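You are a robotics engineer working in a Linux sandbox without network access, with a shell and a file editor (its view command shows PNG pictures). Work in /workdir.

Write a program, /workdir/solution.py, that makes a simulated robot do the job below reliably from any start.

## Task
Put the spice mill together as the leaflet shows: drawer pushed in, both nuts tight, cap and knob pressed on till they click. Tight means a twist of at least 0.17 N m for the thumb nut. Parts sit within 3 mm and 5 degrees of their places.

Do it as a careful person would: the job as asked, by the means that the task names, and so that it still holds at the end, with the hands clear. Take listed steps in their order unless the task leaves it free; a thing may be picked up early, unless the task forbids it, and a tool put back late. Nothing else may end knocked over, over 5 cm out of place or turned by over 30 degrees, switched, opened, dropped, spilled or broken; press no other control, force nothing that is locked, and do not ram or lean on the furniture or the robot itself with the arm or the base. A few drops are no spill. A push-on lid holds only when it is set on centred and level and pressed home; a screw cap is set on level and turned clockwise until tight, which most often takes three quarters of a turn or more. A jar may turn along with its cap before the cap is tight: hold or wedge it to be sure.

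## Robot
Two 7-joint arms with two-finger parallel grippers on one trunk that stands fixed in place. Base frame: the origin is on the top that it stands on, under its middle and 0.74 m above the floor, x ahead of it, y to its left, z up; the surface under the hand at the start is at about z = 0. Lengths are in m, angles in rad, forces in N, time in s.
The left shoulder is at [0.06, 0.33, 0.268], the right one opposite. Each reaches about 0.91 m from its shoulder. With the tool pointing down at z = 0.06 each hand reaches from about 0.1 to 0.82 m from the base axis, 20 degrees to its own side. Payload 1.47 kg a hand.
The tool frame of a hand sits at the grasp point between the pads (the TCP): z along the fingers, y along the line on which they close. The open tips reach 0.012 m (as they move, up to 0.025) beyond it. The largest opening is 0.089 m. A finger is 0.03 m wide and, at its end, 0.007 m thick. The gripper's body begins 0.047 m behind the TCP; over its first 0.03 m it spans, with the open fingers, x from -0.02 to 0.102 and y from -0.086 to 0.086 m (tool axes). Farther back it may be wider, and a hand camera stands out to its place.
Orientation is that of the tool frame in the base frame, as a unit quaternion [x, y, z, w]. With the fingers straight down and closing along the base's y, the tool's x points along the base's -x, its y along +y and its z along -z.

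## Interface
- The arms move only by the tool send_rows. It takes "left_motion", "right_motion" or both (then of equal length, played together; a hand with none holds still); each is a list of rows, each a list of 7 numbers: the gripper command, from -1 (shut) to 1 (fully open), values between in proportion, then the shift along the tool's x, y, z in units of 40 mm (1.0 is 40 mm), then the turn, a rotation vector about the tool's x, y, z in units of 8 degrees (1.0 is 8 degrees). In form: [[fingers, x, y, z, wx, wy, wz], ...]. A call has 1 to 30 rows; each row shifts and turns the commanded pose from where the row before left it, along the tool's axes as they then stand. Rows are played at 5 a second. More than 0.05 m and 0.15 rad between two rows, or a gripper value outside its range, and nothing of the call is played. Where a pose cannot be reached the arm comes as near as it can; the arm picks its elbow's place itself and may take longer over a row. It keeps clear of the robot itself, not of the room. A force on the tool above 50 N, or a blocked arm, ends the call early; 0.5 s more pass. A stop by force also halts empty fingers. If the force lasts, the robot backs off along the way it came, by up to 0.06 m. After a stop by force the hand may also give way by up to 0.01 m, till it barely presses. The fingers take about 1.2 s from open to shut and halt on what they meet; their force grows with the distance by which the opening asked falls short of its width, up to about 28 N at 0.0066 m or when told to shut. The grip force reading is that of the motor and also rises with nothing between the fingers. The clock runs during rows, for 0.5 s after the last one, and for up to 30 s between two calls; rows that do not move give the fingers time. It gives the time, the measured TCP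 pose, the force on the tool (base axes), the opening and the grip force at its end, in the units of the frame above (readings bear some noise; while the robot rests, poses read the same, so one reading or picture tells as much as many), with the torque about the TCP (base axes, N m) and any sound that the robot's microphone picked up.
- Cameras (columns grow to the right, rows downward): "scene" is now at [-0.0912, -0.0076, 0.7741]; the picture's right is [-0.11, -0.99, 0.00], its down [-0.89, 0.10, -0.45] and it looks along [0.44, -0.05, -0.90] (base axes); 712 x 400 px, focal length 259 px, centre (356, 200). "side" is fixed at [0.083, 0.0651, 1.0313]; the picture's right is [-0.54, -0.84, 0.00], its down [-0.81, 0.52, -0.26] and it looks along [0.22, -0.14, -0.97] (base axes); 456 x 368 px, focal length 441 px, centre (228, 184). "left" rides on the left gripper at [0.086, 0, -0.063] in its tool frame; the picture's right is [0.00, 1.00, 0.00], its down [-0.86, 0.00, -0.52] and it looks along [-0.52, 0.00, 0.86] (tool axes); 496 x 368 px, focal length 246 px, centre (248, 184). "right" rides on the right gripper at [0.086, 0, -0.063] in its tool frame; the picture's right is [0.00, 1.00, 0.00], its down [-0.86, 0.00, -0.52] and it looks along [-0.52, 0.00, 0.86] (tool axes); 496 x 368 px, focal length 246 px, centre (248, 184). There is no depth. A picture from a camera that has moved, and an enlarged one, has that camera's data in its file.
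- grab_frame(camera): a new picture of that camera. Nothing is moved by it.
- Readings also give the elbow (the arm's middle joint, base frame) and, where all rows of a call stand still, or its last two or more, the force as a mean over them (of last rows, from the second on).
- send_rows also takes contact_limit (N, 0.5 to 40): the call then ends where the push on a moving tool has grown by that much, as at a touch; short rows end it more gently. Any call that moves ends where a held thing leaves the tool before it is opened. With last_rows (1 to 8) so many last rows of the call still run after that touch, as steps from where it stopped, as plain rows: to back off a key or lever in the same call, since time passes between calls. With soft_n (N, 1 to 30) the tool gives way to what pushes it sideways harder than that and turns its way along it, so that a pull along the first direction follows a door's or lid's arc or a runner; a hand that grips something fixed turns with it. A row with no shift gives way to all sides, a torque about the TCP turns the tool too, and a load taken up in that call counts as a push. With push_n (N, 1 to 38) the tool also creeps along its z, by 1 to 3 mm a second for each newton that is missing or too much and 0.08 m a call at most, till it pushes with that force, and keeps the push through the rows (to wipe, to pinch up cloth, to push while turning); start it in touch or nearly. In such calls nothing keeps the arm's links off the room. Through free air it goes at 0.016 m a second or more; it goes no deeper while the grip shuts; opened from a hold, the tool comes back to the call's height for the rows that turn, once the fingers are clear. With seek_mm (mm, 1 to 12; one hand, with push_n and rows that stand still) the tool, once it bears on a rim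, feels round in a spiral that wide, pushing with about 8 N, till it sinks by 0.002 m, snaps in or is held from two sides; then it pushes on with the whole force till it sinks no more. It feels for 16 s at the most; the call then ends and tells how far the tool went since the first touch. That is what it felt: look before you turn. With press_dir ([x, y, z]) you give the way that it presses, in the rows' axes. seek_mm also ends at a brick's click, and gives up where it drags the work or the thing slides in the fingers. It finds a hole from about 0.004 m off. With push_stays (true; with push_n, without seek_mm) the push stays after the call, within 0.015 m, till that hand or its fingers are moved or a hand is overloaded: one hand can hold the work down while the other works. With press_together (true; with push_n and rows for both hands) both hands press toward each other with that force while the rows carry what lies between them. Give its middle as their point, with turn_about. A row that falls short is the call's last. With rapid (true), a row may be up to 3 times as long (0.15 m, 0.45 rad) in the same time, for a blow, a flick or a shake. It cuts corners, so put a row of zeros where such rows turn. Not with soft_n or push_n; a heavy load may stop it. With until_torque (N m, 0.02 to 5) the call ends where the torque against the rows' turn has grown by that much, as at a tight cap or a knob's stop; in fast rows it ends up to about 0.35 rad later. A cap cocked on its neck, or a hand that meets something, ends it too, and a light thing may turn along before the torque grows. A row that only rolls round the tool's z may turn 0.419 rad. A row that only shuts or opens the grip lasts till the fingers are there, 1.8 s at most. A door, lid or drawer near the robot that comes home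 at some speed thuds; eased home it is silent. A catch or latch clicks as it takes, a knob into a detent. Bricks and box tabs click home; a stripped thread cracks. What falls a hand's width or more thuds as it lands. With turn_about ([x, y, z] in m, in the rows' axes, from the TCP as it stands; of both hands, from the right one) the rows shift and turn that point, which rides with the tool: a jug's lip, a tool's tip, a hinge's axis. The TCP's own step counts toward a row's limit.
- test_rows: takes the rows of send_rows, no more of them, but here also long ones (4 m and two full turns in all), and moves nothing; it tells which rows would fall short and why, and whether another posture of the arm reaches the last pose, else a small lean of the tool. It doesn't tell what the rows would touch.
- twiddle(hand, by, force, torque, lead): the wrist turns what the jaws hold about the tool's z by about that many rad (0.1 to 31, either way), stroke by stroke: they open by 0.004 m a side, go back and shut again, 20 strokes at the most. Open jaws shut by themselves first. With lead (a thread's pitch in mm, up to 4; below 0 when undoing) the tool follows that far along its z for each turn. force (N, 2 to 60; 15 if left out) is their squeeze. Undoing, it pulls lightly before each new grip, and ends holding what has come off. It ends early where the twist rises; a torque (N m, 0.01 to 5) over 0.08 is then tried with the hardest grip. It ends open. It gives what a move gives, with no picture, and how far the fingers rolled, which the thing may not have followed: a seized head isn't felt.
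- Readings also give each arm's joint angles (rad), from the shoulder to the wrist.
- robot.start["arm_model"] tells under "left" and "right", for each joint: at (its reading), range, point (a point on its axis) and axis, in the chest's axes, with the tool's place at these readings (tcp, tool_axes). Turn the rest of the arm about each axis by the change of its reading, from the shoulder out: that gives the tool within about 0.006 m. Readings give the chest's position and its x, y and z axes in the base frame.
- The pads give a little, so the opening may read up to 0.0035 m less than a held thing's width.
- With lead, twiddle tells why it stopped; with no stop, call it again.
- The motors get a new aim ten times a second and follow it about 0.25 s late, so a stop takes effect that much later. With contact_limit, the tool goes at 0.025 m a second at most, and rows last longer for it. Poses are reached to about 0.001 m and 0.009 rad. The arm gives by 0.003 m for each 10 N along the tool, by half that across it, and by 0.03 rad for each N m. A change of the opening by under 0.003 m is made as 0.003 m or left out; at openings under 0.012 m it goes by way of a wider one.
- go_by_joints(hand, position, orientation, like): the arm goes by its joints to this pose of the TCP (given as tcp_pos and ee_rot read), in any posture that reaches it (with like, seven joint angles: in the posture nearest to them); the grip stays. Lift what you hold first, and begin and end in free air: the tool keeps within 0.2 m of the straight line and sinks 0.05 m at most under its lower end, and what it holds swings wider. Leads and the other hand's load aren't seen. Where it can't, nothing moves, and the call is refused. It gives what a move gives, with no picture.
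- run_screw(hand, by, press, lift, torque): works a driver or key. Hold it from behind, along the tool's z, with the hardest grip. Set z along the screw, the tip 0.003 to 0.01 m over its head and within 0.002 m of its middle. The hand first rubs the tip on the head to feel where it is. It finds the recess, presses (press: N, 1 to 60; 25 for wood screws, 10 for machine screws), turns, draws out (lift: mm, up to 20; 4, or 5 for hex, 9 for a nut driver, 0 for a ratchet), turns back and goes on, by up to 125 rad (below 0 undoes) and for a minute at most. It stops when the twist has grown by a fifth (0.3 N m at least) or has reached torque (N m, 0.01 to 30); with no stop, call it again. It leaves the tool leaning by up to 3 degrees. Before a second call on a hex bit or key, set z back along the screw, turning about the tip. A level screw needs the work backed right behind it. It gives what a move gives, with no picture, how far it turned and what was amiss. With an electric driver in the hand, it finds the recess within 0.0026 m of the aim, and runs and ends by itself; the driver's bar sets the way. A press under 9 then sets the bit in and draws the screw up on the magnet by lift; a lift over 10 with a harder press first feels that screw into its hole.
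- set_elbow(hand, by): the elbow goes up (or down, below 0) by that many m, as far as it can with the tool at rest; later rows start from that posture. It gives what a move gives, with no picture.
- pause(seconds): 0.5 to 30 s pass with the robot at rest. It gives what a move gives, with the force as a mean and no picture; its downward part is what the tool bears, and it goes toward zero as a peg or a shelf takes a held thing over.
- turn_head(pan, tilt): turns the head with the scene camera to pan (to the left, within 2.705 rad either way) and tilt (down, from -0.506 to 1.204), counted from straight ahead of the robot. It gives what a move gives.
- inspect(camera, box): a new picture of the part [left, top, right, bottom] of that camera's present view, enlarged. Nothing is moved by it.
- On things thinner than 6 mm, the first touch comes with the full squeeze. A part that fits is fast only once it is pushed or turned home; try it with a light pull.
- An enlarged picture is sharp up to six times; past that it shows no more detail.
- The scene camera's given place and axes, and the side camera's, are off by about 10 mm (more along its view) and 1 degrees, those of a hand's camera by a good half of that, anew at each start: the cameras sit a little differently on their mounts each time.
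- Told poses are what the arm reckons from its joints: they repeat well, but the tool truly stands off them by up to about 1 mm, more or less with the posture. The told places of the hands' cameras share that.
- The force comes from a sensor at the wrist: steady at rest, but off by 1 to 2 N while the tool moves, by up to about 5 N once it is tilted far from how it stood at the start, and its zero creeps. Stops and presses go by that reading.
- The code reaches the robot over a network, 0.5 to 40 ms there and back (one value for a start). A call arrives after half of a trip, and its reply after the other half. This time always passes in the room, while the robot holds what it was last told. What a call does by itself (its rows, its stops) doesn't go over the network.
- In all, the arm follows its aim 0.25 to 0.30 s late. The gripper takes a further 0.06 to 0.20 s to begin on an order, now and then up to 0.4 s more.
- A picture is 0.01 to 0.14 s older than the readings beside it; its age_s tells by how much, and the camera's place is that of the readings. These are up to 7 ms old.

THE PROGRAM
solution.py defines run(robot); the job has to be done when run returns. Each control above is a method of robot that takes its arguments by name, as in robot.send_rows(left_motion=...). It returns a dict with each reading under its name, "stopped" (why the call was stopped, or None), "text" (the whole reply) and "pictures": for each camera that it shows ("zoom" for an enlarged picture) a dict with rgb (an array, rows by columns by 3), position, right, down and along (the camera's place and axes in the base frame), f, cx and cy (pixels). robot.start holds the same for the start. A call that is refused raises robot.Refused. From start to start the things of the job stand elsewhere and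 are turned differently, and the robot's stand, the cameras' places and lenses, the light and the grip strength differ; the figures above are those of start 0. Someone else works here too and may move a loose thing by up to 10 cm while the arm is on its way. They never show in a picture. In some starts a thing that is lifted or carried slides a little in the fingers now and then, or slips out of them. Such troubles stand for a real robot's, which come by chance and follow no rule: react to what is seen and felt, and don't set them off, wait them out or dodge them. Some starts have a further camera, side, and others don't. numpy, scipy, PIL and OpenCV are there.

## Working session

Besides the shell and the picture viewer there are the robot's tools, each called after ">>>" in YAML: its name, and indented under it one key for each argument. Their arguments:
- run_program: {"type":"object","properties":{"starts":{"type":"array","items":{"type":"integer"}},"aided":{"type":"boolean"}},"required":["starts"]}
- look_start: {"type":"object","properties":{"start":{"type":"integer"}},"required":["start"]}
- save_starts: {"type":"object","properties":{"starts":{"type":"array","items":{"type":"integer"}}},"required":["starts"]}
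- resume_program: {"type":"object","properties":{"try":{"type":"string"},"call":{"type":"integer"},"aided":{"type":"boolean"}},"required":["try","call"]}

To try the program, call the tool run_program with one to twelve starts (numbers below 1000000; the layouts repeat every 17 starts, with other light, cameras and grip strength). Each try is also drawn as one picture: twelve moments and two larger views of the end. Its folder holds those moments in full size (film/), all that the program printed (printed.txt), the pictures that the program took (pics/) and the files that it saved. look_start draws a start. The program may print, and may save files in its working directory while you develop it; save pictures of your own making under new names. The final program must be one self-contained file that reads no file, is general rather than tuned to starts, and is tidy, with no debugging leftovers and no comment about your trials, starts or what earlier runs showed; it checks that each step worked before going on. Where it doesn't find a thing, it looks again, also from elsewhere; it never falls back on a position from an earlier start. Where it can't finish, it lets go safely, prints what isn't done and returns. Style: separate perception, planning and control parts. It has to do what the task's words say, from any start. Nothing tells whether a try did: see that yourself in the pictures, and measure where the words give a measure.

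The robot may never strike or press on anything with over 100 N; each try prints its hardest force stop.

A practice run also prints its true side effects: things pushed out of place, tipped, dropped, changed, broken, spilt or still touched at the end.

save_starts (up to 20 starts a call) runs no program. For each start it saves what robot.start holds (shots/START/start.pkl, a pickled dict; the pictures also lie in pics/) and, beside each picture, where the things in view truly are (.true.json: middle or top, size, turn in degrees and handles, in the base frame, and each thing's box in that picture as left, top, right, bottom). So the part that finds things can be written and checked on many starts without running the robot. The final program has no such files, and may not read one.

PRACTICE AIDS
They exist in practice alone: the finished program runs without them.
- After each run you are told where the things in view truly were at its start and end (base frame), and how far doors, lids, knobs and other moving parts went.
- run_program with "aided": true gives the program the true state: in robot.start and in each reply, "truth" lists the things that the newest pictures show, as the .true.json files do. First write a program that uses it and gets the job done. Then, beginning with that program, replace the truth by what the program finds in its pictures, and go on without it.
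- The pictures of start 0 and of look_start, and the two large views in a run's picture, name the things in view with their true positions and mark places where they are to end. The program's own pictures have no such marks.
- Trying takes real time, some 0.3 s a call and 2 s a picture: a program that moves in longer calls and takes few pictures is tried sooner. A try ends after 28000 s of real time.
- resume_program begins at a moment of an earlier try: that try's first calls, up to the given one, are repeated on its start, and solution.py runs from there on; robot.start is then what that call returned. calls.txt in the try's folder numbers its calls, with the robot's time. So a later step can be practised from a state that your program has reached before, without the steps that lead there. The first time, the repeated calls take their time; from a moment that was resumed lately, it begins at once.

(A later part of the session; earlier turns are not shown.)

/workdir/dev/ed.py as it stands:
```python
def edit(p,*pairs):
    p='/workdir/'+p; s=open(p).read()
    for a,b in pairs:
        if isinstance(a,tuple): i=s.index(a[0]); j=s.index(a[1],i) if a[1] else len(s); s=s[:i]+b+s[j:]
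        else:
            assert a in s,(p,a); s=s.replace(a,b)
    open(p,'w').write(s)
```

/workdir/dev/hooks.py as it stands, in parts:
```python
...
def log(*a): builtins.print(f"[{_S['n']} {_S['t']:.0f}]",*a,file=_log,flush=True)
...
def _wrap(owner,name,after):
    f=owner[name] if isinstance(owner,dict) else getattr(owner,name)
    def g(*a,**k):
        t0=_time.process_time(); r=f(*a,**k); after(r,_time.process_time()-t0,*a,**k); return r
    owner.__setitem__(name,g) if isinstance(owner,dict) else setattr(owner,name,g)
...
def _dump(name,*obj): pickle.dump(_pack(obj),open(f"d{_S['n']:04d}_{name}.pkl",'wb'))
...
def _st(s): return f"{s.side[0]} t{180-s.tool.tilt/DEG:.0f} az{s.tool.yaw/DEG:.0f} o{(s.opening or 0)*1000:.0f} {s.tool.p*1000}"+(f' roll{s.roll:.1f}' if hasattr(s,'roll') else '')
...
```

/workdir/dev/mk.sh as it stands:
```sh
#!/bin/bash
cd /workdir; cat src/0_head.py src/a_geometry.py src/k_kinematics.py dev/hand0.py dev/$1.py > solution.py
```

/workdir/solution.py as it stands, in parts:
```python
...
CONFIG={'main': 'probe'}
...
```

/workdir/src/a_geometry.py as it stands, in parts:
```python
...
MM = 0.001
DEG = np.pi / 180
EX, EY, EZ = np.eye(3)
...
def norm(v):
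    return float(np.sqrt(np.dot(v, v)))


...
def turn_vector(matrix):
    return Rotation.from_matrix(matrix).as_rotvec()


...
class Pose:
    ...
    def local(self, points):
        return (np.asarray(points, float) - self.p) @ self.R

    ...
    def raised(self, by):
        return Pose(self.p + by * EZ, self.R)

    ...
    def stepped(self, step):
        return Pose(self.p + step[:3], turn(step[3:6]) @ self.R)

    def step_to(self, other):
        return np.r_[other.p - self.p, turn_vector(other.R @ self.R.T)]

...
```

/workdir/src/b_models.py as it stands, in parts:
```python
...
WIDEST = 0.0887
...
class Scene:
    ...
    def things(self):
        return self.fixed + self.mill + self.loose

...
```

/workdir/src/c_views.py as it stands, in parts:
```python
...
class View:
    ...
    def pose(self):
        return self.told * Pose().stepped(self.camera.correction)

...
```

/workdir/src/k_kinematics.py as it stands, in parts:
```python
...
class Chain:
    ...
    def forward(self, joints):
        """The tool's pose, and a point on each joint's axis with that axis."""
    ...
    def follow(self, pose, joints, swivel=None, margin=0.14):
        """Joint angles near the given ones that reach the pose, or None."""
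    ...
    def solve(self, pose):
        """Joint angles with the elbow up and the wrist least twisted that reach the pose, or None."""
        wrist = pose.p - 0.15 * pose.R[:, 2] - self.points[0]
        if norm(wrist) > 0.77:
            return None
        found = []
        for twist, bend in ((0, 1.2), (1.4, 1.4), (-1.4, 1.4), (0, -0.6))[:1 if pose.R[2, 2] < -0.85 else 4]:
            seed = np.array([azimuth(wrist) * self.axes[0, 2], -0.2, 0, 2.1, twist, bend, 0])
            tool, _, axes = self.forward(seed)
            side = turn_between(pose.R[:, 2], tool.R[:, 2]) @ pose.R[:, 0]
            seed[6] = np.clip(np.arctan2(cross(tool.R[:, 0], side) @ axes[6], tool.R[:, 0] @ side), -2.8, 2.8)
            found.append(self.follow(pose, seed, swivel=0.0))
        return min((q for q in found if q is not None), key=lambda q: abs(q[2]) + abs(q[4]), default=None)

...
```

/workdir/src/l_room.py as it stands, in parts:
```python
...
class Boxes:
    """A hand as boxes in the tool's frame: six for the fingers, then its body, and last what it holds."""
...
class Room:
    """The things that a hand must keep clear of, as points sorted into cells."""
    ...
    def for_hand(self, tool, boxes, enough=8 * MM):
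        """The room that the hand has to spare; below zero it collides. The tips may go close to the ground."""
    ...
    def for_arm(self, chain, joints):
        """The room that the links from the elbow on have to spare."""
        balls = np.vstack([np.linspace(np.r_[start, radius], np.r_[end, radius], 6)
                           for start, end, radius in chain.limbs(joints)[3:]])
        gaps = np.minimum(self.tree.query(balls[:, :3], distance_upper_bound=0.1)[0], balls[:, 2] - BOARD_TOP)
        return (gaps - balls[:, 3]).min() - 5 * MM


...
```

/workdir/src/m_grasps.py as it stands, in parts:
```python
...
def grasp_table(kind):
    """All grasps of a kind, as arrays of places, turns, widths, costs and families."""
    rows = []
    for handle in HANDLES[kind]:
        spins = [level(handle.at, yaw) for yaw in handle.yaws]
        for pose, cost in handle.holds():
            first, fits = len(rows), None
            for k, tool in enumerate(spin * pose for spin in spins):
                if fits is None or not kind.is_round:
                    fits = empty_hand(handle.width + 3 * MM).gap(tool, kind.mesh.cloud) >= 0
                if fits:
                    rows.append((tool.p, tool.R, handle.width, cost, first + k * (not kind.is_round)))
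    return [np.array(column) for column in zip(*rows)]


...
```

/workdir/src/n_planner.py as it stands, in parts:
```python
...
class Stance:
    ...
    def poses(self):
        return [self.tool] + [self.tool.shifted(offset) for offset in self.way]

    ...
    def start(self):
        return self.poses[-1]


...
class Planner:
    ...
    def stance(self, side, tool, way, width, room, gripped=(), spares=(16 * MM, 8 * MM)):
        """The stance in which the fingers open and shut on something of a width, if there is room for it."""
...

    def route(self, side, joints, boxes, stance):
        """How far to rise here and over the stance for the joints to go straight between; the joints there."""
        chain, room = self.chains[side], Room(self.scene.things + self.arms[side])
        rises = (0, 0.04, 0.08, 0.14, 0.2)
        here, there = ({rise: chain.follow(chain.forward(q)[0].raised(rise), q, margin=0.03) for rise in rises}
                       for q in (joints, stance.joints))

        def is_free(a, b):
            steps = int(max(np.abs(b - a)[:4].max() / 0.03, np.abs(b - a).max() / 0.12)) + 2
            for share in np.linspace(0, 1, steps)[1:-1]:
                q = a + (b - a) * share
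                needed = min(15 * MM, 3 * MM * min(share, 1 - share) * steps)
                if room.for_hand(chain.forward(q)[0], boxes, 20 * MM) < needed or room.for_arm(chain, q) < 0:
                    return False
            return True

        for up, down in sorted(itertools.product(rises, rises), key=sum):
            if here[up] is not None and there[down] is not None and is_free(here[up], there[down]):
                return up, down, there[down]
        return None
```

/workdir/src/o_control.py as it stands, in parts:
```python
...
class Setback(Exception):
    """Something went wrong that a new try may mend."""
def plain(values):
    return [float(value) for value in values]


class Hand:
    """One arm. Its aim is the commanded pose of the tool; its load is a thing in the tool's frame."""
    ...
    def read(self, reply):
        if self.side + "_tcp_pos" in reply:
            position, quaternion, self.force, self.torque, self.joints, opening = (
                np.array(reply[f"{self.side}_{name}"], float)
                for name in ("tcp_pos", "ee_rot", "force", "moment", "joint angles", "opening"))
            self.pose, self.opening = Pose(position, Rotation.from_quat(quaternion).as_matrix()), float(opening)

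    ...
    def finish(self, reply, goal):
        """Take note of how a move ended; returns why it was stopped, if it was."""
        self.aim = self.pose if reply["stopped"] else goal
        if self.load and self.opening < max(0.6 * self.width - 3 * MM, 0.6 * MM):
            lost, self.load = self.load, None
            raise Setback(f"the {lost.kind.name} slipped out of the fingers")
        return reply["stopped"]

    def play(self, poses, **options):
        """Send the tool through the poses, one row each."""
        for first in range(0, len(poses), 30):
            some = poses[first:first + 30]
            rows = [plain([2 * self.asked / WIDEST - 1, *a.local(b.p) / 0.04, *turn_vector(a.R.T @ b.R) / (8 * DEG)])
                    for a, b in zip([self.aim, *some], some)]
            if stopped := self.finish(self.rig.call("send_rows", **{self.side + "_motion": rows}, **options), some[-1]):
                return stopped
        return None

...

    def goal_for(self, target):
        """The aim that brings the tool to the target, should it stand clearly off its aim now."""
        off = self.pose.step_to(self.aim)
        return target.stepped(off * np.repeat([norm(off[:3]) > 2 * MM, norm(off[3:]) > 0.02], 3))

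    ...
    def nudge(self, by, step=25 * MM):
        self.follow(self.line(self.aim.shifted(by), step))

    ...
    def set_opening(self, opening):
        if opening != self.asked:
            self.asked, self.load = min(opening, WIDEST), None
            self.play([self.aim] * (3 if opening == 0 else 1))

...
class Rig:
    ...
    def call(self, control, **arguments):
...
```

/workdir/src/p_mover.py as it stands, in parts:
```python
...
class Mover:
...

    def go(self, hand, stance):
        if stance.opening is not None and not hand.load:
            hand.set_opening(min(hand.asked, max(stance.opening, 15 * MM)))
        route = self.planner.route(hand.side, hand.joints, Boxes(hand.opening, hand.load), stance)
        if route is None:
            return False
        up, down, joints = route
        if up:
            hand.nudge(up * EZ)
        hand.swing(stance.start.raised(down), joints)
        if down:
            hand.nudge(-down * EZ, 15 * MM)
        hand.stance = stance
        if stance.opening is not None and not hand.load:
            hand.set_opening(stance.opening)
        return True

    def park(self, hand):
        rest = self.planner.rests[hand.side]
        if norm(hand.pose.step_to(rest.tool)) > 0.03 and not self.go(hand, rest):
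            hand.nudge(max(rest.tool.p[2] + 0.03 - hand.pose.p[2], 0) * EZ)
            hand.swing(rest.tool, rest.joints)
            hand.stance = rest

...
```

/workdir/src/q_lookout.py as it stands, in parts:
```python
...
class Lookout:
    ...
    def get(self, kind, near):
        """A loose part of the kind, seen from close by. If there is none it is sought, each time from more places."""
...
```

```bash
cd /workdir && cat src/r_job.py
```

```text
# ======================================================================================
# The job
# ======================================================================================
LEAD, TIGHT, TIGHT_ENOUGH = 1 * MM, 0.235, 0.195  # the nuts' thread, and their twists in N m
TRIES = 7


class Job:
    def __init__(self, robot):
        self.rig, self.scene = Rig(robot), Scene()
        self.planner = Planner({side: hand.chain for side, hand in self.rig.hands.items()}, self.scene)
        self.mover = Mover(self.rig, self.planner)
        self.lookout = Lookout(self.rig, self.mover)

    def steps(self):
        drawer, spindle, ring, hopper, first_nut, second_nut, wheel, crank, cap, knob = SEATS
        return [("look the table over", self.lookout.set_up),
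                ("turn the case to face the robot", self.turn_case),
                ("put the drawer in", self.mount, drawer),
                ("push the drawer home", self.push_drawer, drawer),
                ("put the spindle in", self.mount, spindle),
                ("put the burr ring in", self.mount, ring),
                ("put the hopper on", self.mount, hopper),
                ("start the first nut", self.mount, first_nut),
                ("tighten the first nut", self.tighten, first_nut),
                ("start the second nut", self.mount, second_nut),
                ("tighten the second nut", self.tighten, second_nut),
                ("put the setting wheel on", self.mount, wheel),
                ("put the crank on", self.mount_crank, crank),
                ("put the cap on", self.mount, cap),
                ("press the cap till it clicks", self.press_cap),
                ("put the knob on", self.mount, knob),
                ("press the knob till it clicks", self.pinch_knob)]

    def run(self):
        steps = self.steps()
        while steps and self.attempt(*steps[0]):
            steps.pop(0)
        self.stand_clear()
        print("Not done: " + "; ".join(step[0] for step in steps) if steps else "The spice mill is put together.")

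    def attempt(self, name, step, *arguments):
        """Do a step; after a setback come clear and try again."""
        for tried in range(TRIES):
            try:
                if tried:
                    self.mover.come_clear()
                if self.lookout.mill_lost:
                    self.lookout.review()
                step(*arguments)
                self.planner.barred = []
                return True
            except Setback as setback:
                print(f"Trying to {name}: {setback}.")
        return False

    def stand_clear(self):
        for _ in range(3):
            try:
                self.mover.come_clear()
                for hand in self.rig.hands.values():
                    self.mover.park(hand)
                    hand.set_opening(WIDEST)
                return
            except Setback as setback:
                print(f"Trying to stand clear: {setback}.")

    # ---- Getting hold of parts

    def take(self, thing, transfer):
        hand = self.mover.travel(transfer.take)
        self.lookout.confirm(hand, thing)
        self.mover.pick(hand, thing, transfer.grasp)
        return hand

    def shift(self, thing, sweep=(), leeway=0.0):
        """Lay a part on a free spot, upright if that can be done; tells whether there was a way."""
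        self.planner.leeway = leeway
        transfer = self.planner.shifting(thing, True, sweep) or self.planner.shifting(thing, False, sweep)
        self.planner.leeway = 0.0
        if transfer:
            self.take(thing, transfer)
            self.mover.put_down(transfer.leave)
        return bool(transfer)

    def clear(self, sweep, keep=None, also_free=()):
        """Move loose parts out of a sweep."""
        for thing in self.planner.in_the_way(sweep, [thing for thing in self.scene.loose if thing is not keep]):
            if self.lookout.examine(thing) and self.planner.in_the_way(sweep, [thing]):
                if not any(self.shift(thing, [*sweep, *also_free], leeway) for leeway in (0.0, 2 * MM)):
                    raise Setback(f"the {thing.kind.name} is in the way and cannot be taken")

    def plan_mounting(self, thing, seat):
        """A transfer of the part to its seat; or None, once things lie better for the next try."""
        for leeway in (0.0, 2 * MM):
            self.planner.leeway = leeway
            transfer = self.planner.mounting(thing, seat)
            self.planner.leeway = 0.0
            if transfer or self.shift(thing, (), leeway):
                return transfer
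        if self.planner.barred:
            self.planner.barred = []
            return None
        for other in sorted(self.scene.loose, key=lambda other: norm(other.middle - thing.middle))[1:3]:
            if norm(other.middle - thing.middle) < 0.12 and self.lookout.examine(other) and self.shift(other):
                return None
        raise Setback(f"there is no way to take the {thing.kind.name}")

    def fetch(self, seat):
        """Take up the part for a seat, with the way there cleared. Returns the hand and its stance at the seat."""
        for _ in range(6):
            thing = self.lookout.get(seat.kind, self.scene.place_of(seat).p)
            if transfer := self.plan_mounting(thing, seat):
                sweep = self.planner.sweep(transfer.leave, transfer.grasp.load(seat.kind))
                self.clear(sweep, thing, self.planner.sweep(transfer.take))
                return self.take(thing, transfer), transfer.leave
        raise Setback(f"the {seat.kind.name} cannot be brought to lie well")

    # ---- Putting parts on

    def present(self, hand, seat, stance):
        """Hold the load before its seat and look at both. Returns the tool's pose that sets it on."""
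        for _ in range(3):
            self.mover.travel(stance)
            self.lookout.check_load(hand)
            self.lookout.check_mill(hand)
            grasp = Grasp(hand.load.pose.inverse(), hand.width)
            tool = min((self.scene.place_of(seat) * level(seat.short, yaw) * grasp.pose for yaw in seat.yaws),
                       key=lambda pose: norm(stance.tool.step_to(pose)[3:]))
            off = stance.tool.step_to(tool)
            if norm(off[:3]) < 7 * MM + norm(seat.short) * (seat.kind is not DRAWER) and norm(off[3:]) < 8 * DEG:
                return tool
            stance = self.planner.seating(seat, hand.side, grasp, self.planner.rooms(self.scene.things)[hand.side])
        raise Setback(f"the {seat.kind.name} keeps sliding in the fingers")

    def set_on(self, hand, seat, tool):
        way = self.scene.place_of(seat).R @ (seat.way - seat.short)
        out, mover = unit(way), self.mover
        if seat.kind is HOPPER:
            over_studs = tool.raised(22 * MM)
            led = self.scene.on_spindle(over_studs * hand.load.pose) * hand.load.pose.inverse()
            hand.feel(led.shifted(way - 22 * MM * EZ), 4, 5 * MM)
            mover.work_in(hand, led, out, overrun=0)
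            hand.feel(over_studs)
        else:
            hand.feel(tool.shifted(way), 4, 5 * MM)
        if seat.kind is DRAWER:
            mover.work_in(hand, tool, out, limit=4, overrun=0)
        elif seat.kind is KNOB:
            mover.work_in(hand, tool, out, limit=2, overrun=0)
        else:
            mover.work_in(hand, tool, out)
        if seat.kind is NUT:
            self.start_thread(hand)
        if seat.kind is CAP:
            self.rig.sounds = ""
            hand.feel(hand.pose.raised(-9 * MM), 16, 1.5 * MM)
            hand.nudge(4 * MM * EZ)

    def start_thread(self, hand):
        """Turn the nut on its stud under a light push, and pull to see that the thread has caught."""
        axis, roll, first = hand.held.pose.p, min(hand.stance.roll, 3.9), hand.aim.raised(-0.6 * MM)
        hand.follow([first.turned(-angle * EZ, axis).raised(-angle * LEAD / (2 * np.pi)) for angle in np.arange(0, roll, 0.13)])
        calm = hand.force[2]
        hand.nudge(2.5 * MM * EZ)
        if hand.force[2] > calm - 2.5:
            raise Setback("the nut's thread has not caught")
        hand.nudge(-2 * MM * EZ)

    def mount(self, seat):
        hand, stance = self.fetch(seat)
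        for tries_left in (2, 1, 0):
            tool = self.present(hand, seat, stance)
            try:
                self.set_on(hand, seat, tool)
                break
            except Setback:
                if not hand.load or not tries_left:
                    raise
                stance = hand.stance
                self.mover.withdraw(hand)
        thing = self.mover.release(hand, self.scene.mill)
        if seat.kind is CAP and self.clicks():
            thing.pose = self.scene.place_of(seat)
        elif seat.kind not in (DRAWER, NUT):
            self.verify(thing, seat)

    def verify(self, thing, seat):
        """See that a part sits at its seat, or is ready to be pressed there. If not, it counts as loose again."""
        bearer = SPINDLE if seat.kind in (RING, HOPPER, WHEEL, CRANK) else CRANK if seat.kind in (CAP, KNOB) else None
        short = norm(seat.short)
        for _ in range(2):
            share = self.lookout.inspect_mill(thing, *[other for other in self.scene.mill if other.kind is bearer])
            off = self.scene.place_of(seat).local(thing.pose.p)
            if share > 0.7 * SEEN and norm(off[:2]) < 3 * MM and off[2] < short + 2.5 * MM and thing.pose.tilt < 7 * DEG:
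                thing.pose = thing.pose.raised(0 if short else -off[2])
                return
        self.scene.mill.remove(thing)
        self.scene.loose.append(thing)
        raise Setback(f"the {seat.kind.name} is not seen at its place")

    # ---- The steps that are more than putting on

    def turn_case(self):
        """Turn the case on the board if its front faces away, so that the drawer cannot go in."""
        for _ in range(3):
            if self.planner.drawer_can_go_in(self.scene.case.pose):
                return
            stance = self.lookout.required(self.planner.turning_case(), "way to turn the case")
            self.clear(stance.sweep)
            hand = self.mover.travel(stance)
            self.lookout.check_mill(hand)
            self.mover.close_in(hand, self.scene.case.pose * stance.grasp.pose)
            self.mover.grip(hand, stance.grasp.width)
            self.lookout.mill_lost = True
            hand.nudge(5.5 * MM * EZ, 2 * MM)
            for tool, _ in stance.sweep[1:]:
                hand.follow(hand.line(Pose(np.r_[tool.p[:2], hand.aim.p[2]], tool.R), 5 * MM, 0.07))
            hand.feel(hand.pose.raised(-8 * MM), 12, 1.5 * MM)
            self.scene.move_mill(level(np.r_[(hand.pose * stance.grasp.pose.inverse()).p[:2], CASE.floor],
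                                       (hand.pose * stance.grasp.pose.inverse()).yaw))
            hand.stance = Stance(hand.side, hand.pose, stance.way, hand.joints, stance.opening)
            self.mover.withdraw(hand)
            self.lookout.inspect_mill(self.scene.case)
            self.lookout.mill_lost = False
        raise Setback("the case does not come round")

    def push_drawer(self, seat):
        """Take the drawer by its knob, lift its front, which sinks while it stands out, and push it home."""
        drawer = self.scene.first(DRAWER)
        for _ in range(3):
            if self.lookout.inspect_mill(drawer) < 0.7 * SEEN:
                raise Setback("the drawer is not seen in the case")
            place, knob = self.scene.place_of(seat), drawer.pose(DRAWER_KNOB)
            if norm(knob - place(DRAWER_KNOB)) < 2.2 * MM:
                return
            transfer = self.lookout.required(self.planner.pushing(knob), "way to the drawer")
            self.clear(self.planner.sweep(transfer.take) + self.planner.sweep(transfer.leave))
            hand, home, inward = self.mover.travel(transfer.take), transfer.leave.tool, place.R @ EY
            self.mover.close_in(hand, transfer.take.tool)
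            self.mover.grip(hand, DRAWER_KNOB_WIDTH)
            hand.feel(home.shifted((hand.pose.p - home.p) @ inward * inward), 6, 3 * MM)
            hand.feel(home.shifted(-4 * MM * inward), 6, 4 * MM)
            hand.feel(home.shifted(3 * MM * inward), 4, 1.5 * MM)
            drawer.pose, hand.stance = place.shifted(hand.pose.p - home.p), transfer.leave
            self.mover.withdraw(hand)
        raise Setback("the drawer is not home")

    def tighten(self, seat):
        """Run the nut down stroke by stroke, then turn it on in small steps till it is tight."""
        nut = min((t for t in self.scene.mill if t.kind is NUT), key=lambda t: norm(t.pose.p - self.scene.place_of(seat).p))
        stance = self.planner.screwing(seat, nut)
        hand, width = self.mover.travel(stance), HANDLES[NUT][0].width
        self.lookout.check_mill(hand)
        place = self.scene.place_of(seat)
        first = Pose(np.r_[place.p[:2], stance.tool.p[2]], stance.tool.R)
        self.mover.close_in(hand, first)
        for _ in range(int(8 * 2 * np.pi / stance.roll) + 1):
            self.mover.grip(hand, width)
            stopped = hand.roll(stance.roll, until_torque=0.1)
            hand.set_opening(stance.opening)
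            hand.roll(hand.chain.twist(stance.joints) - hand.chain.twist(hand.joints))
            if stopped:
                break
        hand.move(first)
        nut.pose = place
        calm, twist = hand.torque[2], 0.0
        self.mover.grip(hand, width)
        for _ in range(10):
            hand.roll(8 * DEG, 4 * DEG)
            twist = max(twist, hand.torque[2] - calm)
            if twist > TIGHT:
                break
        self.mover.withdraw(hand)
        self.lookout.inspect_mill(nut)
        if twist < TIGHT_ENOUGH or nut.pose.p[2] - place.p[2] > 2.5 * MM:
            raise Setback("the nut is not tight")

    def square_spindle(self):
        """Grip the spindle's square from one side after another till the fingers lie flat, and turn it in line."""
        spindle = self.scene.first(SPINDLE)
        yaws = self.scene.case.pose.yaw + np.arange(4) * np.pi / 2
        stance = self.planner.gripping(spindle.pose(SPINDLE_SQUARE - 2.5 * MM * EZ), 7 * MM, yaws, [spindle], [9 * MM])
        hand = self.mover.travel(stance)
        self.lookout.check_mill(hand)
        self.mover.close_in(hand, self.scene.on_spindle(stance.tool))
        step = -np.sign(hand.chain.twist(hand.joints)) * 28 * DEG
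        for steps in range(5):
            hand.set_opening(0)
            if hand.opening < 7.8 * MM:
                hand.roll(-steps * step, 0.2)
                break
            hand.set_opening(stance.opening)
            hand.roll(step)
        self.mover.withdraw(hand)

    def mount_crank(self, seat):
        self.square_spindle()
        self.mount(seat)

    def clicks(self):
        return self.rig.sounds.count("snap") - self.rig.sounds.count("pop")

    def press_cap(self, clicks=1):
        """Press on the cap with shut fingers, unless it has clicked."""
        if self.clicks() < clicks:
            cap = self.scene.first(CAP)
            stance = self.planner.gripping(cap.pose(18 * MM * EZ), 0, np.arange(12) * 30 * DEG, [cap], [0])
            hand = self.mover.travel(stance)
            self.mover.close_in(hand, stance.tool)
            hand.feel(stance.tool.raised(-15 * MM), 27, 1.5 * MM)
            self.mover.withdraw(hand)
        if self.clicks() < clicks:
            raise Setback("the cap has not clicked")

    def pinch_knob(self):
        """Squeeze the knob onto the crank, which could not bear a push from above, and turn the crank to its place."""
        crank, knob, case = self.scene.first(CRANK), self.scene.first(KNOB), self.scene.case
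        stance = self.planner.pinching(crank, knob)
        hand = self.mover.travel(stance)
        self.mover.close_in(hand, stance.tool)
        self.mover.grip(hand, KNOB_STACK)
        off = wrap(case.pose.yaw - crank.pose.yaw) * EZ
        if norm(off) > DEG:
            hand.follow(hand.line(hand.aim.turned(off, crank.pose.p), 3 * MM))
            crank.pose = crank.pose.turned(off)
        knob.pose = self.scene.place_of(SEATS[-1])
        self.mover.withdraw(hand)
        self.lookout.inspect_mill(crank, knob)
        if "pop" in self.rig.sounds:
            self.press_cap(2)
        if self.clicks() < 2:
            raise Setback("the knob has not clicked")
        if abs(wrap(case.pose.yaw - crank.pose.yaw)) > 3 * DEG:
            raise Setback("the crank does not point along the case")


def run(robot):
    Job(robot).run()
```

```bash
cd /workdir && cat dev/hooks.py dev/build.py dev/ed.py dev/L dev/dd.py dev/loads.py
```

```text
import builtins, pickle, time as _time, os as _os, traceback as _tb
_log=open("log.txt","w"); _S={'t':0,'n':0,'truth':{},'job':None,'k':0}
np.set_printoptions(precision=1,suppress=True,linewidth=200); cv2.setNumThreads(1)
def log(*a): builtins.print(f"[{_S['n']} {_S['t']:.0f}]",*a,file=_log,flush=True)
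def print(*a): builtins.print(*a); log('PRINT',*a)
_K={'mill drawer':DRAWER,'cone spindle':SPINDLE,'burr ring':RING,'mill hopper':HOPPER,'thumb nut':NUT,'setting wheel':WHEEL,'mill crank':CRANK,'spindle cap':CAP,'crank knob':KNOB,'spice mill case':CASE,'spice mill board':CUTTING_BOARD,'spice mill leaflet':LEAFLET}
def _err(th):
    c=[t for t in _S['truth'].get(th.kind.name,[])]
    if not c: return ''
    t=min(c,key=lambda t:norm(th.middle-t['centre']))
    return f"E{(th.middle-t['centre'])*1000}"+(f" tilt {th.pose.tilt/DEG:.1f}/{t['tilt']}" if th.pose.tilt>.004 or t['tilt'] else '')+(f" yaw {t['yaw']}" if th.kind is SPINDLE else '' if th.kind.is_round else f" dyaw {wrap(th.pose.yaw-t['yaw']*DEG,np.pi if th.kind in(HOPPER,CUTTING_BOARD) else 2*np.pi)/DEG:.1f}")
def _draw(v,things,name):
    im=(255*np.clip(v.rgb.astype(np.float32)/255.,0,1)**.7).astype(np.uint8).copy()
    for t in things:
        P=t.pose(t.mesh.outline(t.pose.local(v.pose.p),t.mesh.samples)[0])
        if len(P): 
            for p in np.clip(v.project(P[v.meets(P,[o for o in things if o is not t])[0]>-.0015]),-9999,9999): cv2.circle(im,(int(p[0]*16),int(p[1]*16)),12,(255,0,255),-1,cv2.LINE_AA,4)
    _S['k']+=1; cv2.imwrite(f"v{_S['n']:04d}_{_S['k']%10}_{name.replace(' ','')}.jpg",im[:,:,::-1])
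def _wrap(owner,name,after):
    f=owner[name] if isinstance(owner,dict) else getattr(owner,name)
    def g(*a,**k):
        t0=_time.process_time(); r=f(*a,**k); after(r,_time.process_time()-t0,*a,**k); return r
    owner.__setitem__(name,g) if isinstance(owner,dict) else setattr(owner,name,g)
def _call(r,dt,rig,control,**k):
    _S['n']+=1; _S['t']=r.get('time',_S['t']); new={}
    for t in r.get('truth') or []:
        if t['name'] in _K: new.setdefault(_K[t['name']].name,[]).append(t)
    _S['truth'].update(new)
    if _S.get('verbose') and control=='send_rows':
        h=rig.hands['left' if 'left_motion' in k else 'right']; log('      rows',len(k[h.side+'_motion']),h.pose.p*1000,'F',h.force,'M',np.round(h.torque,2).tolist(),f'q7 {h.joints[6]:.2f}')
    if r.get('heard'): log('  HEARD',r['heard'])
    if r.get('stopped') and 'force on the tool changed' not in r['stopped']: log('  STOP',r['stopped'][:150])
_wrap(Rig,'call',_call)
G=globals()
def _dump(name,*obj): pickle.dump(_pack(obj),open(f"d{_S['n']:04d}_{name}.pkl",'wb'))
def _pack(o):
    if isinstance(o,Kind): return ('K',o.name)
    if isinstance(o,Pose): return ('P',o.p,o.R)
    if isinstance(o,Thing): return ('T',o.kind.name if o.kind and o.kind.name in _KN else (o.mesh.points,o.mesh.faces,o.mesh.materials),o.pose.p,o.pose.R)
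    if isinstance(o,View): return ('V',vars(o.camera).copy(),_pack(o.told),o.focal,o.centre,cv2.imencode('.png',o.rgb)[1],_pack(o.body[:1]))
    if isinstance(o,(list,tuple)): return ['L']+[_pack(x) for x in o]
    return o
_KN={k.name:k for k in [*_K.values(),REST]}
def _unpack(o):
    if isinstance(o,list): return [_unpack(x) for x in o[1:]]
    if isinstance(o,tuple):
        if o[0]=='K': return _KN[o[1]]
        if o[0]=='P': return Pose(*o[1:])
        if o[0]=='T': return Thing.of(_KN[o[1]],Pose(*o[2:])) if isinstance(o[1],str) else Thing(Mesh(o[1]),Pose(*o[2:]))
        if o[0]=='V': c=Camera(0,0); vars(c).update(o[1]); return View(c,_unpack(o[2]),o[3],o[4],cv2.imdecode(o[5],1),_unpack(o[6]))
    return o
def _show(tag,th,views,others,r,dt,extra=''):
    log(f'  {tag} {th.kind.name} {r:.2f} at {th.middle*1000}',_err(th),extra,f'{dt:.1f}s')
    for v in views: _draw(v,[th],tag+th.kind.name)
_wrap(G,'calibrate_on_fingers',lambda r,dt,cam,s:(log(f'  fingers {r:.2f}',cam.correction*1000,f'{dt:.1f}s'),[_draw(v,[f],'fingers') for f,v in s]))
_rp=refit_part
def refit_part(th,views,others):
    t0=_time.process_time(); _dump('part',th,views,others); r=_rp(th,views,others); _show('examine',th,views,others,r,_time.process_time()-t0,f'merit {merit(th,views,others):.0f}'); return r
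_rl=refit_load
def refit_load(th,tool,view,others):
    t0=_time.process_time(); _dump('load',th,tool,view,others); b=tool.inverse()*th.pose; m=b(th.mesh.middle); r=_rl(th,tool,view,others); a=tool.inverse()*th.pose
    _show('load',th,[view],others,r,_time.process_time()-t0,f'moved {(a(th.mesh.middle)-m)*1000} {b.step_to(a)[3:]/DEG}'); return r
_rm=refit_mill
def refit_mill(m,views,others):
    t0=_time.process_time(); _dump('mill',m,views,others); b=m.pose; r=_rm(m,views,others); e=_err(Thing.of(CASE,m.pose))
    log(f'  mill {r:.2f} moved',b.step_to(m.pose)[[0,1,5]]*[1000,1000,1/DEG],e,f'{_time.process_time()-t0:.1f}s')
    for v in views: _draw(v,[m],'mill')
    return r
_wrap(G,'find_part',lambda r,dt,kind,views,others,*a:log('  find',kind.name,*((f'{agreement(r,views,others)[0]:.2f} at',r.middle*1000,_err(r)) if r else ['NONE']),f'{dt:.1f}s'))
_wrap(Hand,'look',lambda r,dt,*a:_S.setdefault('views',[]).append(r) or _S['views'].__delitem__(slice(0,-2)))
_wrap(G,'unevenness',lambda r,dt,v,f:log(f'    uneven {r:.3f} frontal {unit(v.pose.p-f.p)@f.R[:,2]:.2f}'))
_cf=Lookout.confirm
def _confirm(self,hand,th):
    m=th.middle
    try: _cf(self,hand,th)
    finally: v=_S['views'][-1:]; a=agreement(th,v,self.scene.things); _show('confirm',th,v,[],a[0],0,f'len {a[1]*1000:.0f} moved {(th.middle-m)*1000}')
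Lookout.confirm=_confirm
def _im(r,dt,self,*parts):
    for th in parts: log(f'  inspect {th.kind.name} {r:.2f} case-frame',self.scene.case.pose.local(th.pose.p)*1000,_err(th))
    for v in _S['views']: _draw(v,parts,'inspect')
_wrap(Lookout,'inspect_mill',_im)
def _st(s): return f"{s.side[0]} t{180-s.tool.tilt/DEG:.0f} az{s.tool.yaw/DEG:.0f} o{(s.opening or 0)*1000:.0f} {s.tool.p*1000}"+(f' roll{s.roll:.1f}' if hasattr(s,'roll') else '')
def _tr(tag): return lambda r,dt,self,th,*a:log(' ',tag,th.kind.name,f'w{r.grasp.width*1000:.0f} take({_st(r.take)}) leave({_st(r.leave)}) c{r.cost:.1f}' if r else None,f'{dt:.1f}s')
_wrap(Planner,'mounting',_tr('mounting')); _wrap(Planner,'shifting',_tr('shifting'))
for _n in('screwing','pinching','gripping','turning_case'): _wrap(Planner,_n,(lambda n:lambda r,dt,*a,**k:log(' ',n,r and _st(r),f'{dt:.1f}s'))(_n))
def _rt(r,dt,self,side,joints,boxes,stance):
    if r is None: log('  NOROUTE',side,np.round(joints,2).tolist(),'->',np.round(stance.joints,2).tolist(),_st(stance)); _dump('route',side,joints,stance.joints,stance.start,self.scene.things[3:],boxes.ranges)
_wrap(Planner,'route',_rt)
_fe=Hand.feel
def _feel(self,target,*a,**k):
    f0=self.force; r=_fe(self,target,*a,**k)
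    if r or norm(self.pose.p-target.p)>.001: log('    feel',a,'touch' if r else 'free','off',(self.pose.p-target.p)*1000,'dF',self.force-f0)
    return r
Hand.feel=_feel
_wrap(Hand,'set_opening',lambda r,dt,h,o:o==0 and log(f'    shut {h.opening*1000:.1f}',*[t['yaw'] for t in _S['truth'].get('spindle',[]) if h.opening<.011]))
_wrap(Hand,'roll',lambda r,dt,h,a,*x,**k:(k or x) and log(f'    roll {a:.2f} Mz {h.torque[2]:.3f} F',h.force,f'z {h.pose.p[2]*1000:.1f} q7 {h.joints[6]:.2f}',*[t['yaw'] for t in _S['truth'].get('thumb nut',[]) if norm((t['centre']-h.pose.p)[:2])<.01]))
_at=Job.attempt
def _attempt(self,name,*a):
    if _S.get('skip'):
        if name!=_S['skip']: return True
        _S['skip']=None
    sc=self.scene; log('STEP',name,f'cpu {_time.process_time():.0f}')
    pickle.dump(dict(name=name,n=_S['n'],start={k:v for k,v in _S['start'].items() if k!='truth'},scene=_pack([sc.fixed[3:],sc.mill,sc.loose]),head=vars(self.rig.head),sounds=self.rig.sounds,busy=self.planner.busy,hands={s:(vars(h.camera),_pack(h.aim),h.asked) for s,h in self.rig.hands.items()}),open(f"state{_S['n']:04d}.pkl",'wb'))
    _S['verbose']='verbose' in CONFIG and any(v in name for v in CONFIG['verbose'].split(','))
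    if name==CONFIG.get('stop'): raise SystemExit
    r=_at(self,name,*a)
    if name.startswith('look') and r:
        for t in sc.fixed[3:]+sc.mill: log('  ',t.kind.name,t.pose.p*1000,_err(t))
    return r
Job.attempt=_attempt
def run(robot):
    start=robot.start; st=None
    if start['time']>0:
        st=pickle.load(open(CONFIG['resume'],'rb'))
        class Proxy:
            def __getattr__(s,n): return st['start'] if n=='start' else getattr(robot,n)
        _S.update(start=st['start'],n=st['n'],skip=st['name'],t=start['time']); job=Job(Proxy()); sc=job.scene
        f,sc.mill,sc.loose=_unpack(st['scene']); sc.fixed+=f; vars(job.rig.head).update(st['head']); job.rig.sounds=st['sounds']; job.planner.busy=st['busy']
        for s,h in job.rig.hands.items(): c,a,h.asked=st['hands'][s]; vars(h.camera).update(c); h.aim=_unpack(a); h.read(start)
    else: _S['start']=start; job=Job(robot)
    try: (G[CONFIG['main']](job) if 'main' in CONFIG else job.run())
    except SystemExit: pass
    except Exception: log(_tb.format_exc()); raise
    log('END',f'cpu {_time.process_time():.0f}')
"""build.py [final] [key=value ...] [+extra.py]"""
import glob,sys
src='\n\n\n'.join('\n'.join(l for l in open(f).read().rstrip('\n').split('\n') if not l.endswith('# DEV')) for f in sorted(glob.glob('/workdir/src/*.py')))+'\n'
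if 'final' not in sys.argv:
    src='import os\nos.environ["OPENBLAS_NUM_THREADS"]="1"\n'+src+'CONFIG='+repr(dict(a.split('=',1) for a in sys.argv[1:] if '=' in a))+'\n'+open('/workdir/dev/hooks.py').read()+''.join(open('/workdir/dev/'+a[1:]).read() for a in sys.argv if a[0]=='+')
compile(src,'solution.py','exec'); open('/workdir/solution.py','w').write(src); print(src.count('\n'),'lines')
def edit(p,*pairs):
    p='/workdir/'+p; s=open(p).read()
    for a,b in pairs:
        if isinstance(a,tuple): i=s.index(a[0]); j=s.index(a[1],i) if a[1] else len(s); s=s[:i]+b+s[j:]
        else:
            assert a in s,(p,a); s=s.replace(a,b)
    open(p,'w').write(s)
#!/bin/bash
# L run [from-pattern] : compact log
f=$(ls -d /workdir/runs/$1*)/log.txt
awk -v p="${2:-.}" '$0~p{s=1} s' $f | grep -v '   find ' | sed -E 's/ +/ /g; s/\[ /[/g; s/ 0\.[0-9]s$//; s/ \]/]/g' | cut -c1-${3:-200}
"""load the current sources with the dump helpers"""
import glob,os,pickle,sys,time
os.environ["OPENBLAS_NUM_THREADS"]="1"
for f in sorted(glob.glob('/workdir/src/*.py')): exec(compile(open(f).read(),f,'exec'))
_h=open('/workdir/dev/hooks.py').read()
_K={'mill drawer':DRAWER,'cone spindle':SPINDLE,'burr ring':RING,'mill hopper':HOPPER,'thumb nut':NUT,'setting wheel':WHEEL,'mill crank':CRANK,'spindle cap':CAP,'crank knob':KNOB,'spice mill case':CASE,'spice mill board':CUTTING_BOARD,'spice mill leaflet':LEAFLET}
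exec(_h[_h.index('def _pack'):_h.index('def _show')])
np.set_printoptions(precision=1,suppress=True,linewidth=200)
def load(p): return _unpack(pickle.load(open(p,'rb')))
def draw(v,things,gamma=.7):
    im=(255*np.clip(v.rgb.astype(np.float32)/255.,0,1)**gamma).astype(np.uint8).copy()
    for t in things:
        P=t.pose(t.mesh.outline(t.pose.local(v.pose.p),t.mesh.samples)[0])
        for p in np.clip(v.project(P),-9999,9999): cv2.circle(im,(int(p[0]*16),int(p[1]*16)),12,(255,0,255),-1,cv2.LINE_AA,4)
    return im
def sheet(ims,name,cols=4,w=400):
    ims=[cv2.resize(i,(w,int(w*368/496)),interpolation=cv2.INTER_AREA) for i in ims]
    while len(ims)%cols: ims.append(ims[0]*0)
    cv2.imwrite(name,np.vstack([np.hstack(ims[i:i+cols]) for i in range(0,len(ims),cols)])[:,:,::-1])
exec(open('/workdir/dev/dd.py').read())
import re
for run in sys.argv[1:]:
  for d in sorted(glob.glob(f'/workdir/runs/{run}')):
    seen=set()
    for l in open(d+'/log.txt'):
        m=re.match(r'\[(\d+) \d+\]\s+load (.*?) (-?\d\.\d\d) at \[(.*?)\] E\[(.*?)\]( tilt \S+)?',l)
        if not m or (m[2] in seen and m[2]=='drawer'): continue
        seen.add(m[2])
        th,tool,view,others=load(d+f'/d{int(m[1]):04d}_load.pkl')
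        e=np.array(m[5].split(),float); true=np.array(m[4].split(),float)-e; e0=th.middle*1000-true
        t0=time.time(); r=refit_load(th,tool,view,others); e1=th.middle*1000-true
        print(f'{d[-7:]} {m[1]} {m[2][-6:]} prior {norm(e0):.1f} old {m[3]} {norm(e):.1f} new {r:.2f} {norm(e1):.1f}',e1,f'tilt {th.pose.tilt/DEG:.1f}',m[6] or '',f'{time.time()-t0:.1f}s')
```

```bash
cd /workdir && cat > /tmp/e.py <<'EOF'
exec(open('/workdir/dev/ed.py').read())
edit('src/m_grasps.py',
 ("""            for k, tool in enumerate(spin * pose for spin in spins):
""","""            for tool in (spin * pose for spin in spins):
"""),
 ("first + k * (not kind.is_round)","first if kind.is_round else len(rows)"))
edit('src/k_kinematics.py',
 ("""        return min((q for q in found if q is not None), key=lambda q: abs(q[2]) + abs(q[4]), default=None)""",
  """        found = [q for q in found if q is not None and abs(q[2]) < 1.2]
        return min(found, key=lambda q: abs(q[2]) + abs(q[4]), default=None)"""))
edit('src/n_planner.py',
 (("    def route(self",None),'''    def routes(self, side, joints, boxes, stance):
        """Free routes to the start of a stance, the lowest first: up, across with the joints going straight, down."""
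        chain, room = self.chains[side], Room(self.scene.things + self.arms[side])

        def rising(q):
            heights = {0: q}
            for rise in (0.04, 0.08, 0.14, 0.2):
                tool = chain.forward(heights[0])[0].raised(rise)
                q = chain.follow(tool, q, margin=0.03)
                if q is None or room.for_hand(tool, boxes) < 0 or room.for_arm(chain, q) < 0:
                    break
                heights[rise] = q
            return heights

        def across(a, b):
            steps, tools = int(max(np.abs(b - a)[:4].max() / 0.03, np.abs(b - a).max() / 0.06)) + 2, []
            for k in range(1, steps):
                q = a + (b - a) * k / steps
                tools.append(chain.forward(q)[0])
                needed = min(15 * MM, 2 * MM * (min(k, steps - k) - 1))
                if room.for_hand(tools[-1], boxes, 20 * MM) < needed or room.for_arm(chain, q) < 0:
                    return None
            return tools

        here, there = rising(joints), rising(stance.joints)
        for up, down in sorted(itertools.product(here, there), key=sum):
            if (tools := across(here[up], there[down])) is not None:
                yield up, tools + [stance.start.raised(down)], down
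'''))
edit('src/o_control.py',
 ("""        self.aim = self.pose if reply["stopped"] else goal
""","""        stopped, off = reply["stopped"], self.pose.step_to(goal)
        fell_short = not stopped and (norm(off[:3]) > 12 * MM or norm(off[3:]) > 0.12)
        self.aim = self.pose if stopped or fell_short else goal
"""),
 ("""        return reply["stopped"]

""","""        if fell_short:
            raise Setback("the arm fell short")
        return stopped

    def motion(self, poses):
        \"\"\"The rows that lead from the aim through the poses.\"\"\"
        return {self.side + "_motion": [
            plain([2 * self.asked / WIDEST - 1, *a.local(b.p) / 0.04, *turn_vector(a.R.T @ b.R) / (8 * DEG)])
            for a, b in zip([self.aim, *poses], poses)]}

    def can_follow(self, poses):
        return "fall short" not in self.rig.call("test_rows", **self.motion(poses))["text"]

"""),
 (("            rows = [plain([2","                return stopped\n        return None"),
  """            if stopped := self.finish(self.rig.call("send_rows", **self.motion(some), **options), some[-1]):
"""),
 ("""    def goal_for(""",'''    def along(self, curve, step=42 * MM, angle=0.135):
        """Poses in even steps along a curve that is given as many poses."""
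        curve = [self.aim, *curve]
        ways = [a.step_to(b) for a, b in zip(curve, curve[1:])]
        run = np.cumsum([0] + [max(norm(way[:3]) / step, norm(way[3:]) / angle, 1e-6) for way in ways])
        marks = np.interp(np.linspace(0, run[-1], int(run[-1]) + 2)[1:-1], run, np.arange(len(run)))
        return [curve[int(mark)].stepped(ways[int(mark)] * (mark % 1)) for mark in marks] + curve[-1:]

    def goal_for('''))
edit('src/p_mover.py',
 (("    def go(self","    def park("),'''    def go(self, hand, stance):
        """Take a hand to the start of a stance; tells whether there was a route."""
        is_empty = stance.opening is not None and not hand.load
        if is_empty:
            hand.set_opening(min(hand.asked, max(stance.opening, 15 * MM)))
        routes = self.planner.routes(hand.side, hand.joints, Boxes(hand.opening, hand.load), stance)
        for up, across, down in itertools.islice(routes, 4):
            if hand.can_follow([hand.aim.raised(up), *across[::-len(across) // 18][::-1], *stance.poses[::-1]]):
                break
        else:
            return False
        hand.stance = None
        if up:
            hand.nudge(up * EZ, 30 * MM)
        hand.follow(hand.along(across))
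        if down:
            hand.nudge(-down * EZ, 20 * MM)
        hand.stance = stance
        if is_empty:
            hand.set_opening(stance.opening)
        return True

'''))
edit('dev/hooks.py',
 (("def _rt(","_fe=Hand.feel"),'''def _go(r,dt,self,hand,stance):
    if not r: log('  NOROUTE',hand.side,np.round(hand.joints,2).tolist(),'->',np.round(stance.joints,2).tolist(),_st(stance)); _dump('route',hand.side,hand.joints,stance.joints,stance.start,self.scene.things[3:],hand.load)
    elif np.abs(hand.joints-stance.joints).max()>float(CONFIG.get('drift',.3)): log('  DRIFT',np.round(hand.joints,2).tolist(),'wanted',np.round(stance.joints,2).tolist(),_st(stance))
_wrap(Mover,'go',_go)
'''),
 ("""    if r.get('heard')""","""    if control=='test_rows' and 'fall short' in r['text']: log('  TEST',len(*k.values()),r['text'][:300].replace('\\n',' '))
    if r.get('heard')"""))
EOF
python3 /tmp/e.py && cat dev/exp7.py && ls runs/036*/ && grep -h -i "reach\|short" runs/03[456]*/log.txt | cut -c1-420 | head -20
```

```text
import re
def probe(job):
    rb=job.rig.robot; out=[]
    for h in job.rig.hands.values(): job.mover.park(h); h.set_opening(0.03)
    for side,s in SIDES.items():
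        h=job.rig.hands[side]
        job.mover.travel(job.planner.in_the_open(side,(0.36,-0.1,0.3),0,0))
        for z in (0.06,0.2,0.3):
          for yaw in (0,60,120,170,-170,-120,-60):
            for goal in ((0.06,-0.33),(0.0,0.0)):
              if goal[1]==0 and z==0.3: continue
              a=Pose((0.36,-s*(0.28 if goal[1] else 0.05),z),pointing_down(yaw*DEG))
              mid=h.aim.toward(a,0.5) if abs(yaw)<150 else Pose((h.aim.p+a.p)/2,pointing_down(yaw*DEG/2))
              d=unit([goal[0]-a.p[0],s*goal[1]-a.p[1],0])
              poses=[mid,a]+[a.shifted(d*(0.06+0.008*k)) for k in range(28)]
              rows=[plain([0,*p.local(q.p)/0.04,*turn_vector(p.R.T@q.R)/(8*DEG)]) for p,q in zip([h.aim,*poses],poses)]
              try: t=rb.test_rows(**{side+'_motion':rows})['text']
              except Exception as e: t=str(e)
              m=re.search(r'\(row (\d+): ([^;]*);',t)
              out.append((side,z,yaw,goal,m and (int(m[1]),m[2]),m and _pack(poses[int(m[1])-1]),t[:150]))
        job.mover.park(h)
    pickle.dump((out,_S['start']['arm_model'],{k:h.joints for k,h in job.rig.hands.items()}),open('probe.pkl','wb'))
calls.txt
film
film.png
log.txt
pics
printed.txt
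probe.pkl
solution.py
```

```bash
cd /workdir && python3 dev/loads.py 033_start{0,3,7,14,12} 2>&1 | cut -c1-150
```

```text
_start0 108 drawer prior 1.6 old 0.58 0.7 new 0.58 0.5 [ 0.4  0.1 -0.4] tilt 0.2  1.8s
_start0 160 pindle prior 0.6 old 0.64 1.2 new 0.65 1.8 [-0.7  1.  -1.3] tilt 0.9  tilt 0.6/0 1.0s
_start0 191 r ring prior 1.0 old 0.71 0.8 new 0.71 0.8 [-0.1  0.7 -0.3] tilt 0.2  0.9s
_start0 273 hopper prior 1.9 old 0.74 0.9 new 0.69 0.9 [-0.9  0.1 -0. ] tilt 0.2  1.2s
_start0 310 mb nut prior 1.5 old 0.68 1.9 new 0.69 1.8 [-0.5  1.3  1.2] tilt 1.0  tilt 0.7/0 1.2s
_start0 394 mb nut prior 0.6 old 0.65 1.7 new 0.51 1.0 [ 0.8 -0.3  0.6] tilt 0.9  tilt 1.0/0 0.8s
_start0 475  wheel prior 1.0 old 0.61 0.7 new 0.63 1.6 [0.4 0.6 1.4] tilt 0.8  tilt 2.0/0 1.0s
_start0 522 crank prior 1.3 old 0.79 0.9 new 0.78 0.9 [-0.  -0.8 -0.4] tilt 0.3  tilt 0.3/0 0.0s
_start0 554 cap prior 0.7 old 0.75 2.4 new 0.78 2.9 [1.9 1.  2. ] tilt 1.2  tilt 1.6/1 0.8s
_start0 585 knob prior 0.7 old 0.70 2.2 new 0.76 3.4 [-0.1  2.  -2.8] tilt 2.8  tilt 3.3/3 1.1s
_start3 150 drawer prior 1.0 old 0.77 1.5 new 0.73 1.5 [-1.3  0.  -0.7] tilt 0.3  tilt 0.3/0 1.0s
_start3 217 pindle prior 0.5 old 0.70 0.3 new 0.70 0.3 [-0.2  0.2 -0. ] tilt 0.5  tilt 0.5/0 1.0s
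_start3 248 r ring prior 1.1 old 0.81 0.5 new 0.81 0.5 [ 0.2 -0.4  0.3] tilt 0.7  tilt 0.7/1 0.0s
_start3 293 hopper prior 0.5 old 0.71 1.5 new 0.67 1.5 [-1.5 -0.1 -0. ] tilt 1.3  tilt 1.3/1 1.2s
_start3 332 mb nut prior 1.2 old 0.65 0.9 new 0.66 1.1 [-0.1  1.1  0.2] tilt 4.0  tilt 0.5/0 1.1s
_start3 410 mb nut prior 0.7 old 0.65 1.4 new 0.63 1.3 [-1.2  0.4 -0.3] tilt 2.7  tilt 0.9/0 0.8s
_start3 494  wheel prior 0.7 old 0.66 0.9 new 0.65 0.8 [-0.7  0.1  0.5] tilt 0.5  tilt 0.5/0 0.9s
_start3 537 crank prior 0.6 old 0.70 1.7 new 0.57 2.0 [-1.2 -0.7 -1.5] tilt 1.1  1.1s
_start3 572 cap prior 0.9 old 0.93 1.2 new 0.92 1.3 [-0.5  0.8 -0.8] tilt 0.1  0.0s
_start7 90 drawer prior 1.8 old 0.64 1.2 new 0.71 1.0 [-0.7  0.7  0.3] tilt 2.1  tilt 0.8/0 1.0s
_start7 251 pindle prior 1.5 old 0.71 0.7 new 0.71 0.7 [-0.1  0.4  0.6] tilt 1.7  tilt 1.6/2 1.0s
_start7 258 pindle prior 1.5 old 0.77 1.2 new 0.77 1.1 [-0.9 -0.2  0.6] tilt 0.7  tilt 0.6/1 0.0s
_start7 296 r ring prior 0.8 old 0.81 0.5 new 0.81 0.5 [ 0.2 -0.4 -0.1] tilt 0.3  tilt 0.3/0 0.0s
_start7 329 hopper prior 0.6 old 0.71 0.7 new 0.71 0.6 [ 0.3 -0.6  0.1] tilt 0.5  tilt 0.5/0 1.1s
_start7 366 mb nut prior 1.2 old 0.70 2.5 new 0.65 1.5 [ 0.3 -0.9  1.2] tilt 1.8  tilt 1.3/0 1.2s
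_start7 578 mb nut prior 1.7 old 0.69 0.7 new 0.63 0.7 [-0.  -0.5 -0.5] tilt 1.2  tilt 0.4/1 0.8s
_start7 655  wheel prior 1.6 old 0.63 1.2 new 0.63 1.1 [-0.8 -0.3  0.7] tilt 1.3  tilt 1.4/0 1.1s
_start7 699 crank prior 0.7 old 0.76 1.2 new 0.76 1.4 [ 0.7 -1.  -0.5] tilt 0.6  tilt 0.4/0 0.9s
_start7 740 cap prior 0.8 old 0.86 0.7 new 0.84 0.7 [-0.7 -0.2  0.1] tilt 0.1  0.0s
_start7 794 knob prior 1.4 old 0.63 1.2 new 0.69 1.5 [-0.  -1.5 -0.1] tilt 2.0  tilt 0.3/2 0.8s
start14 111 drawer prior 0.6 old 0.80 0.4 new 0.79 0.4 [ 0.3  0.2 -0.1] tilt 0.9  tilt 0.9/0 0.0s
start14 163 pindle prior 5.0 old 0.52 3.8 new 0.60 3.4 [ 2.1 -1.7  2.1] tilt 2.4  tilt 0.9/0 1.0s
start14 250 pindle prior 7.8 old 0.52 5.3 new 0.59 1.7 [ 0.8 -0.6  1.3] tilt 0.5  tilt 3.8/2 1.0s
start14 370 pindle prior 4.8 old 0.57 4.7 new 0.58 6.6 [-3.3  3.1 -4.8] tilt 7.1  tilt 4.7/4 1.1s
start12 117 drawer prior 4.5 old 0.64 1.7 new 0.70 0.7 [-0.6 -0.3  0.2] tilt 3.2  tilt 1.7/4 1.0s
```

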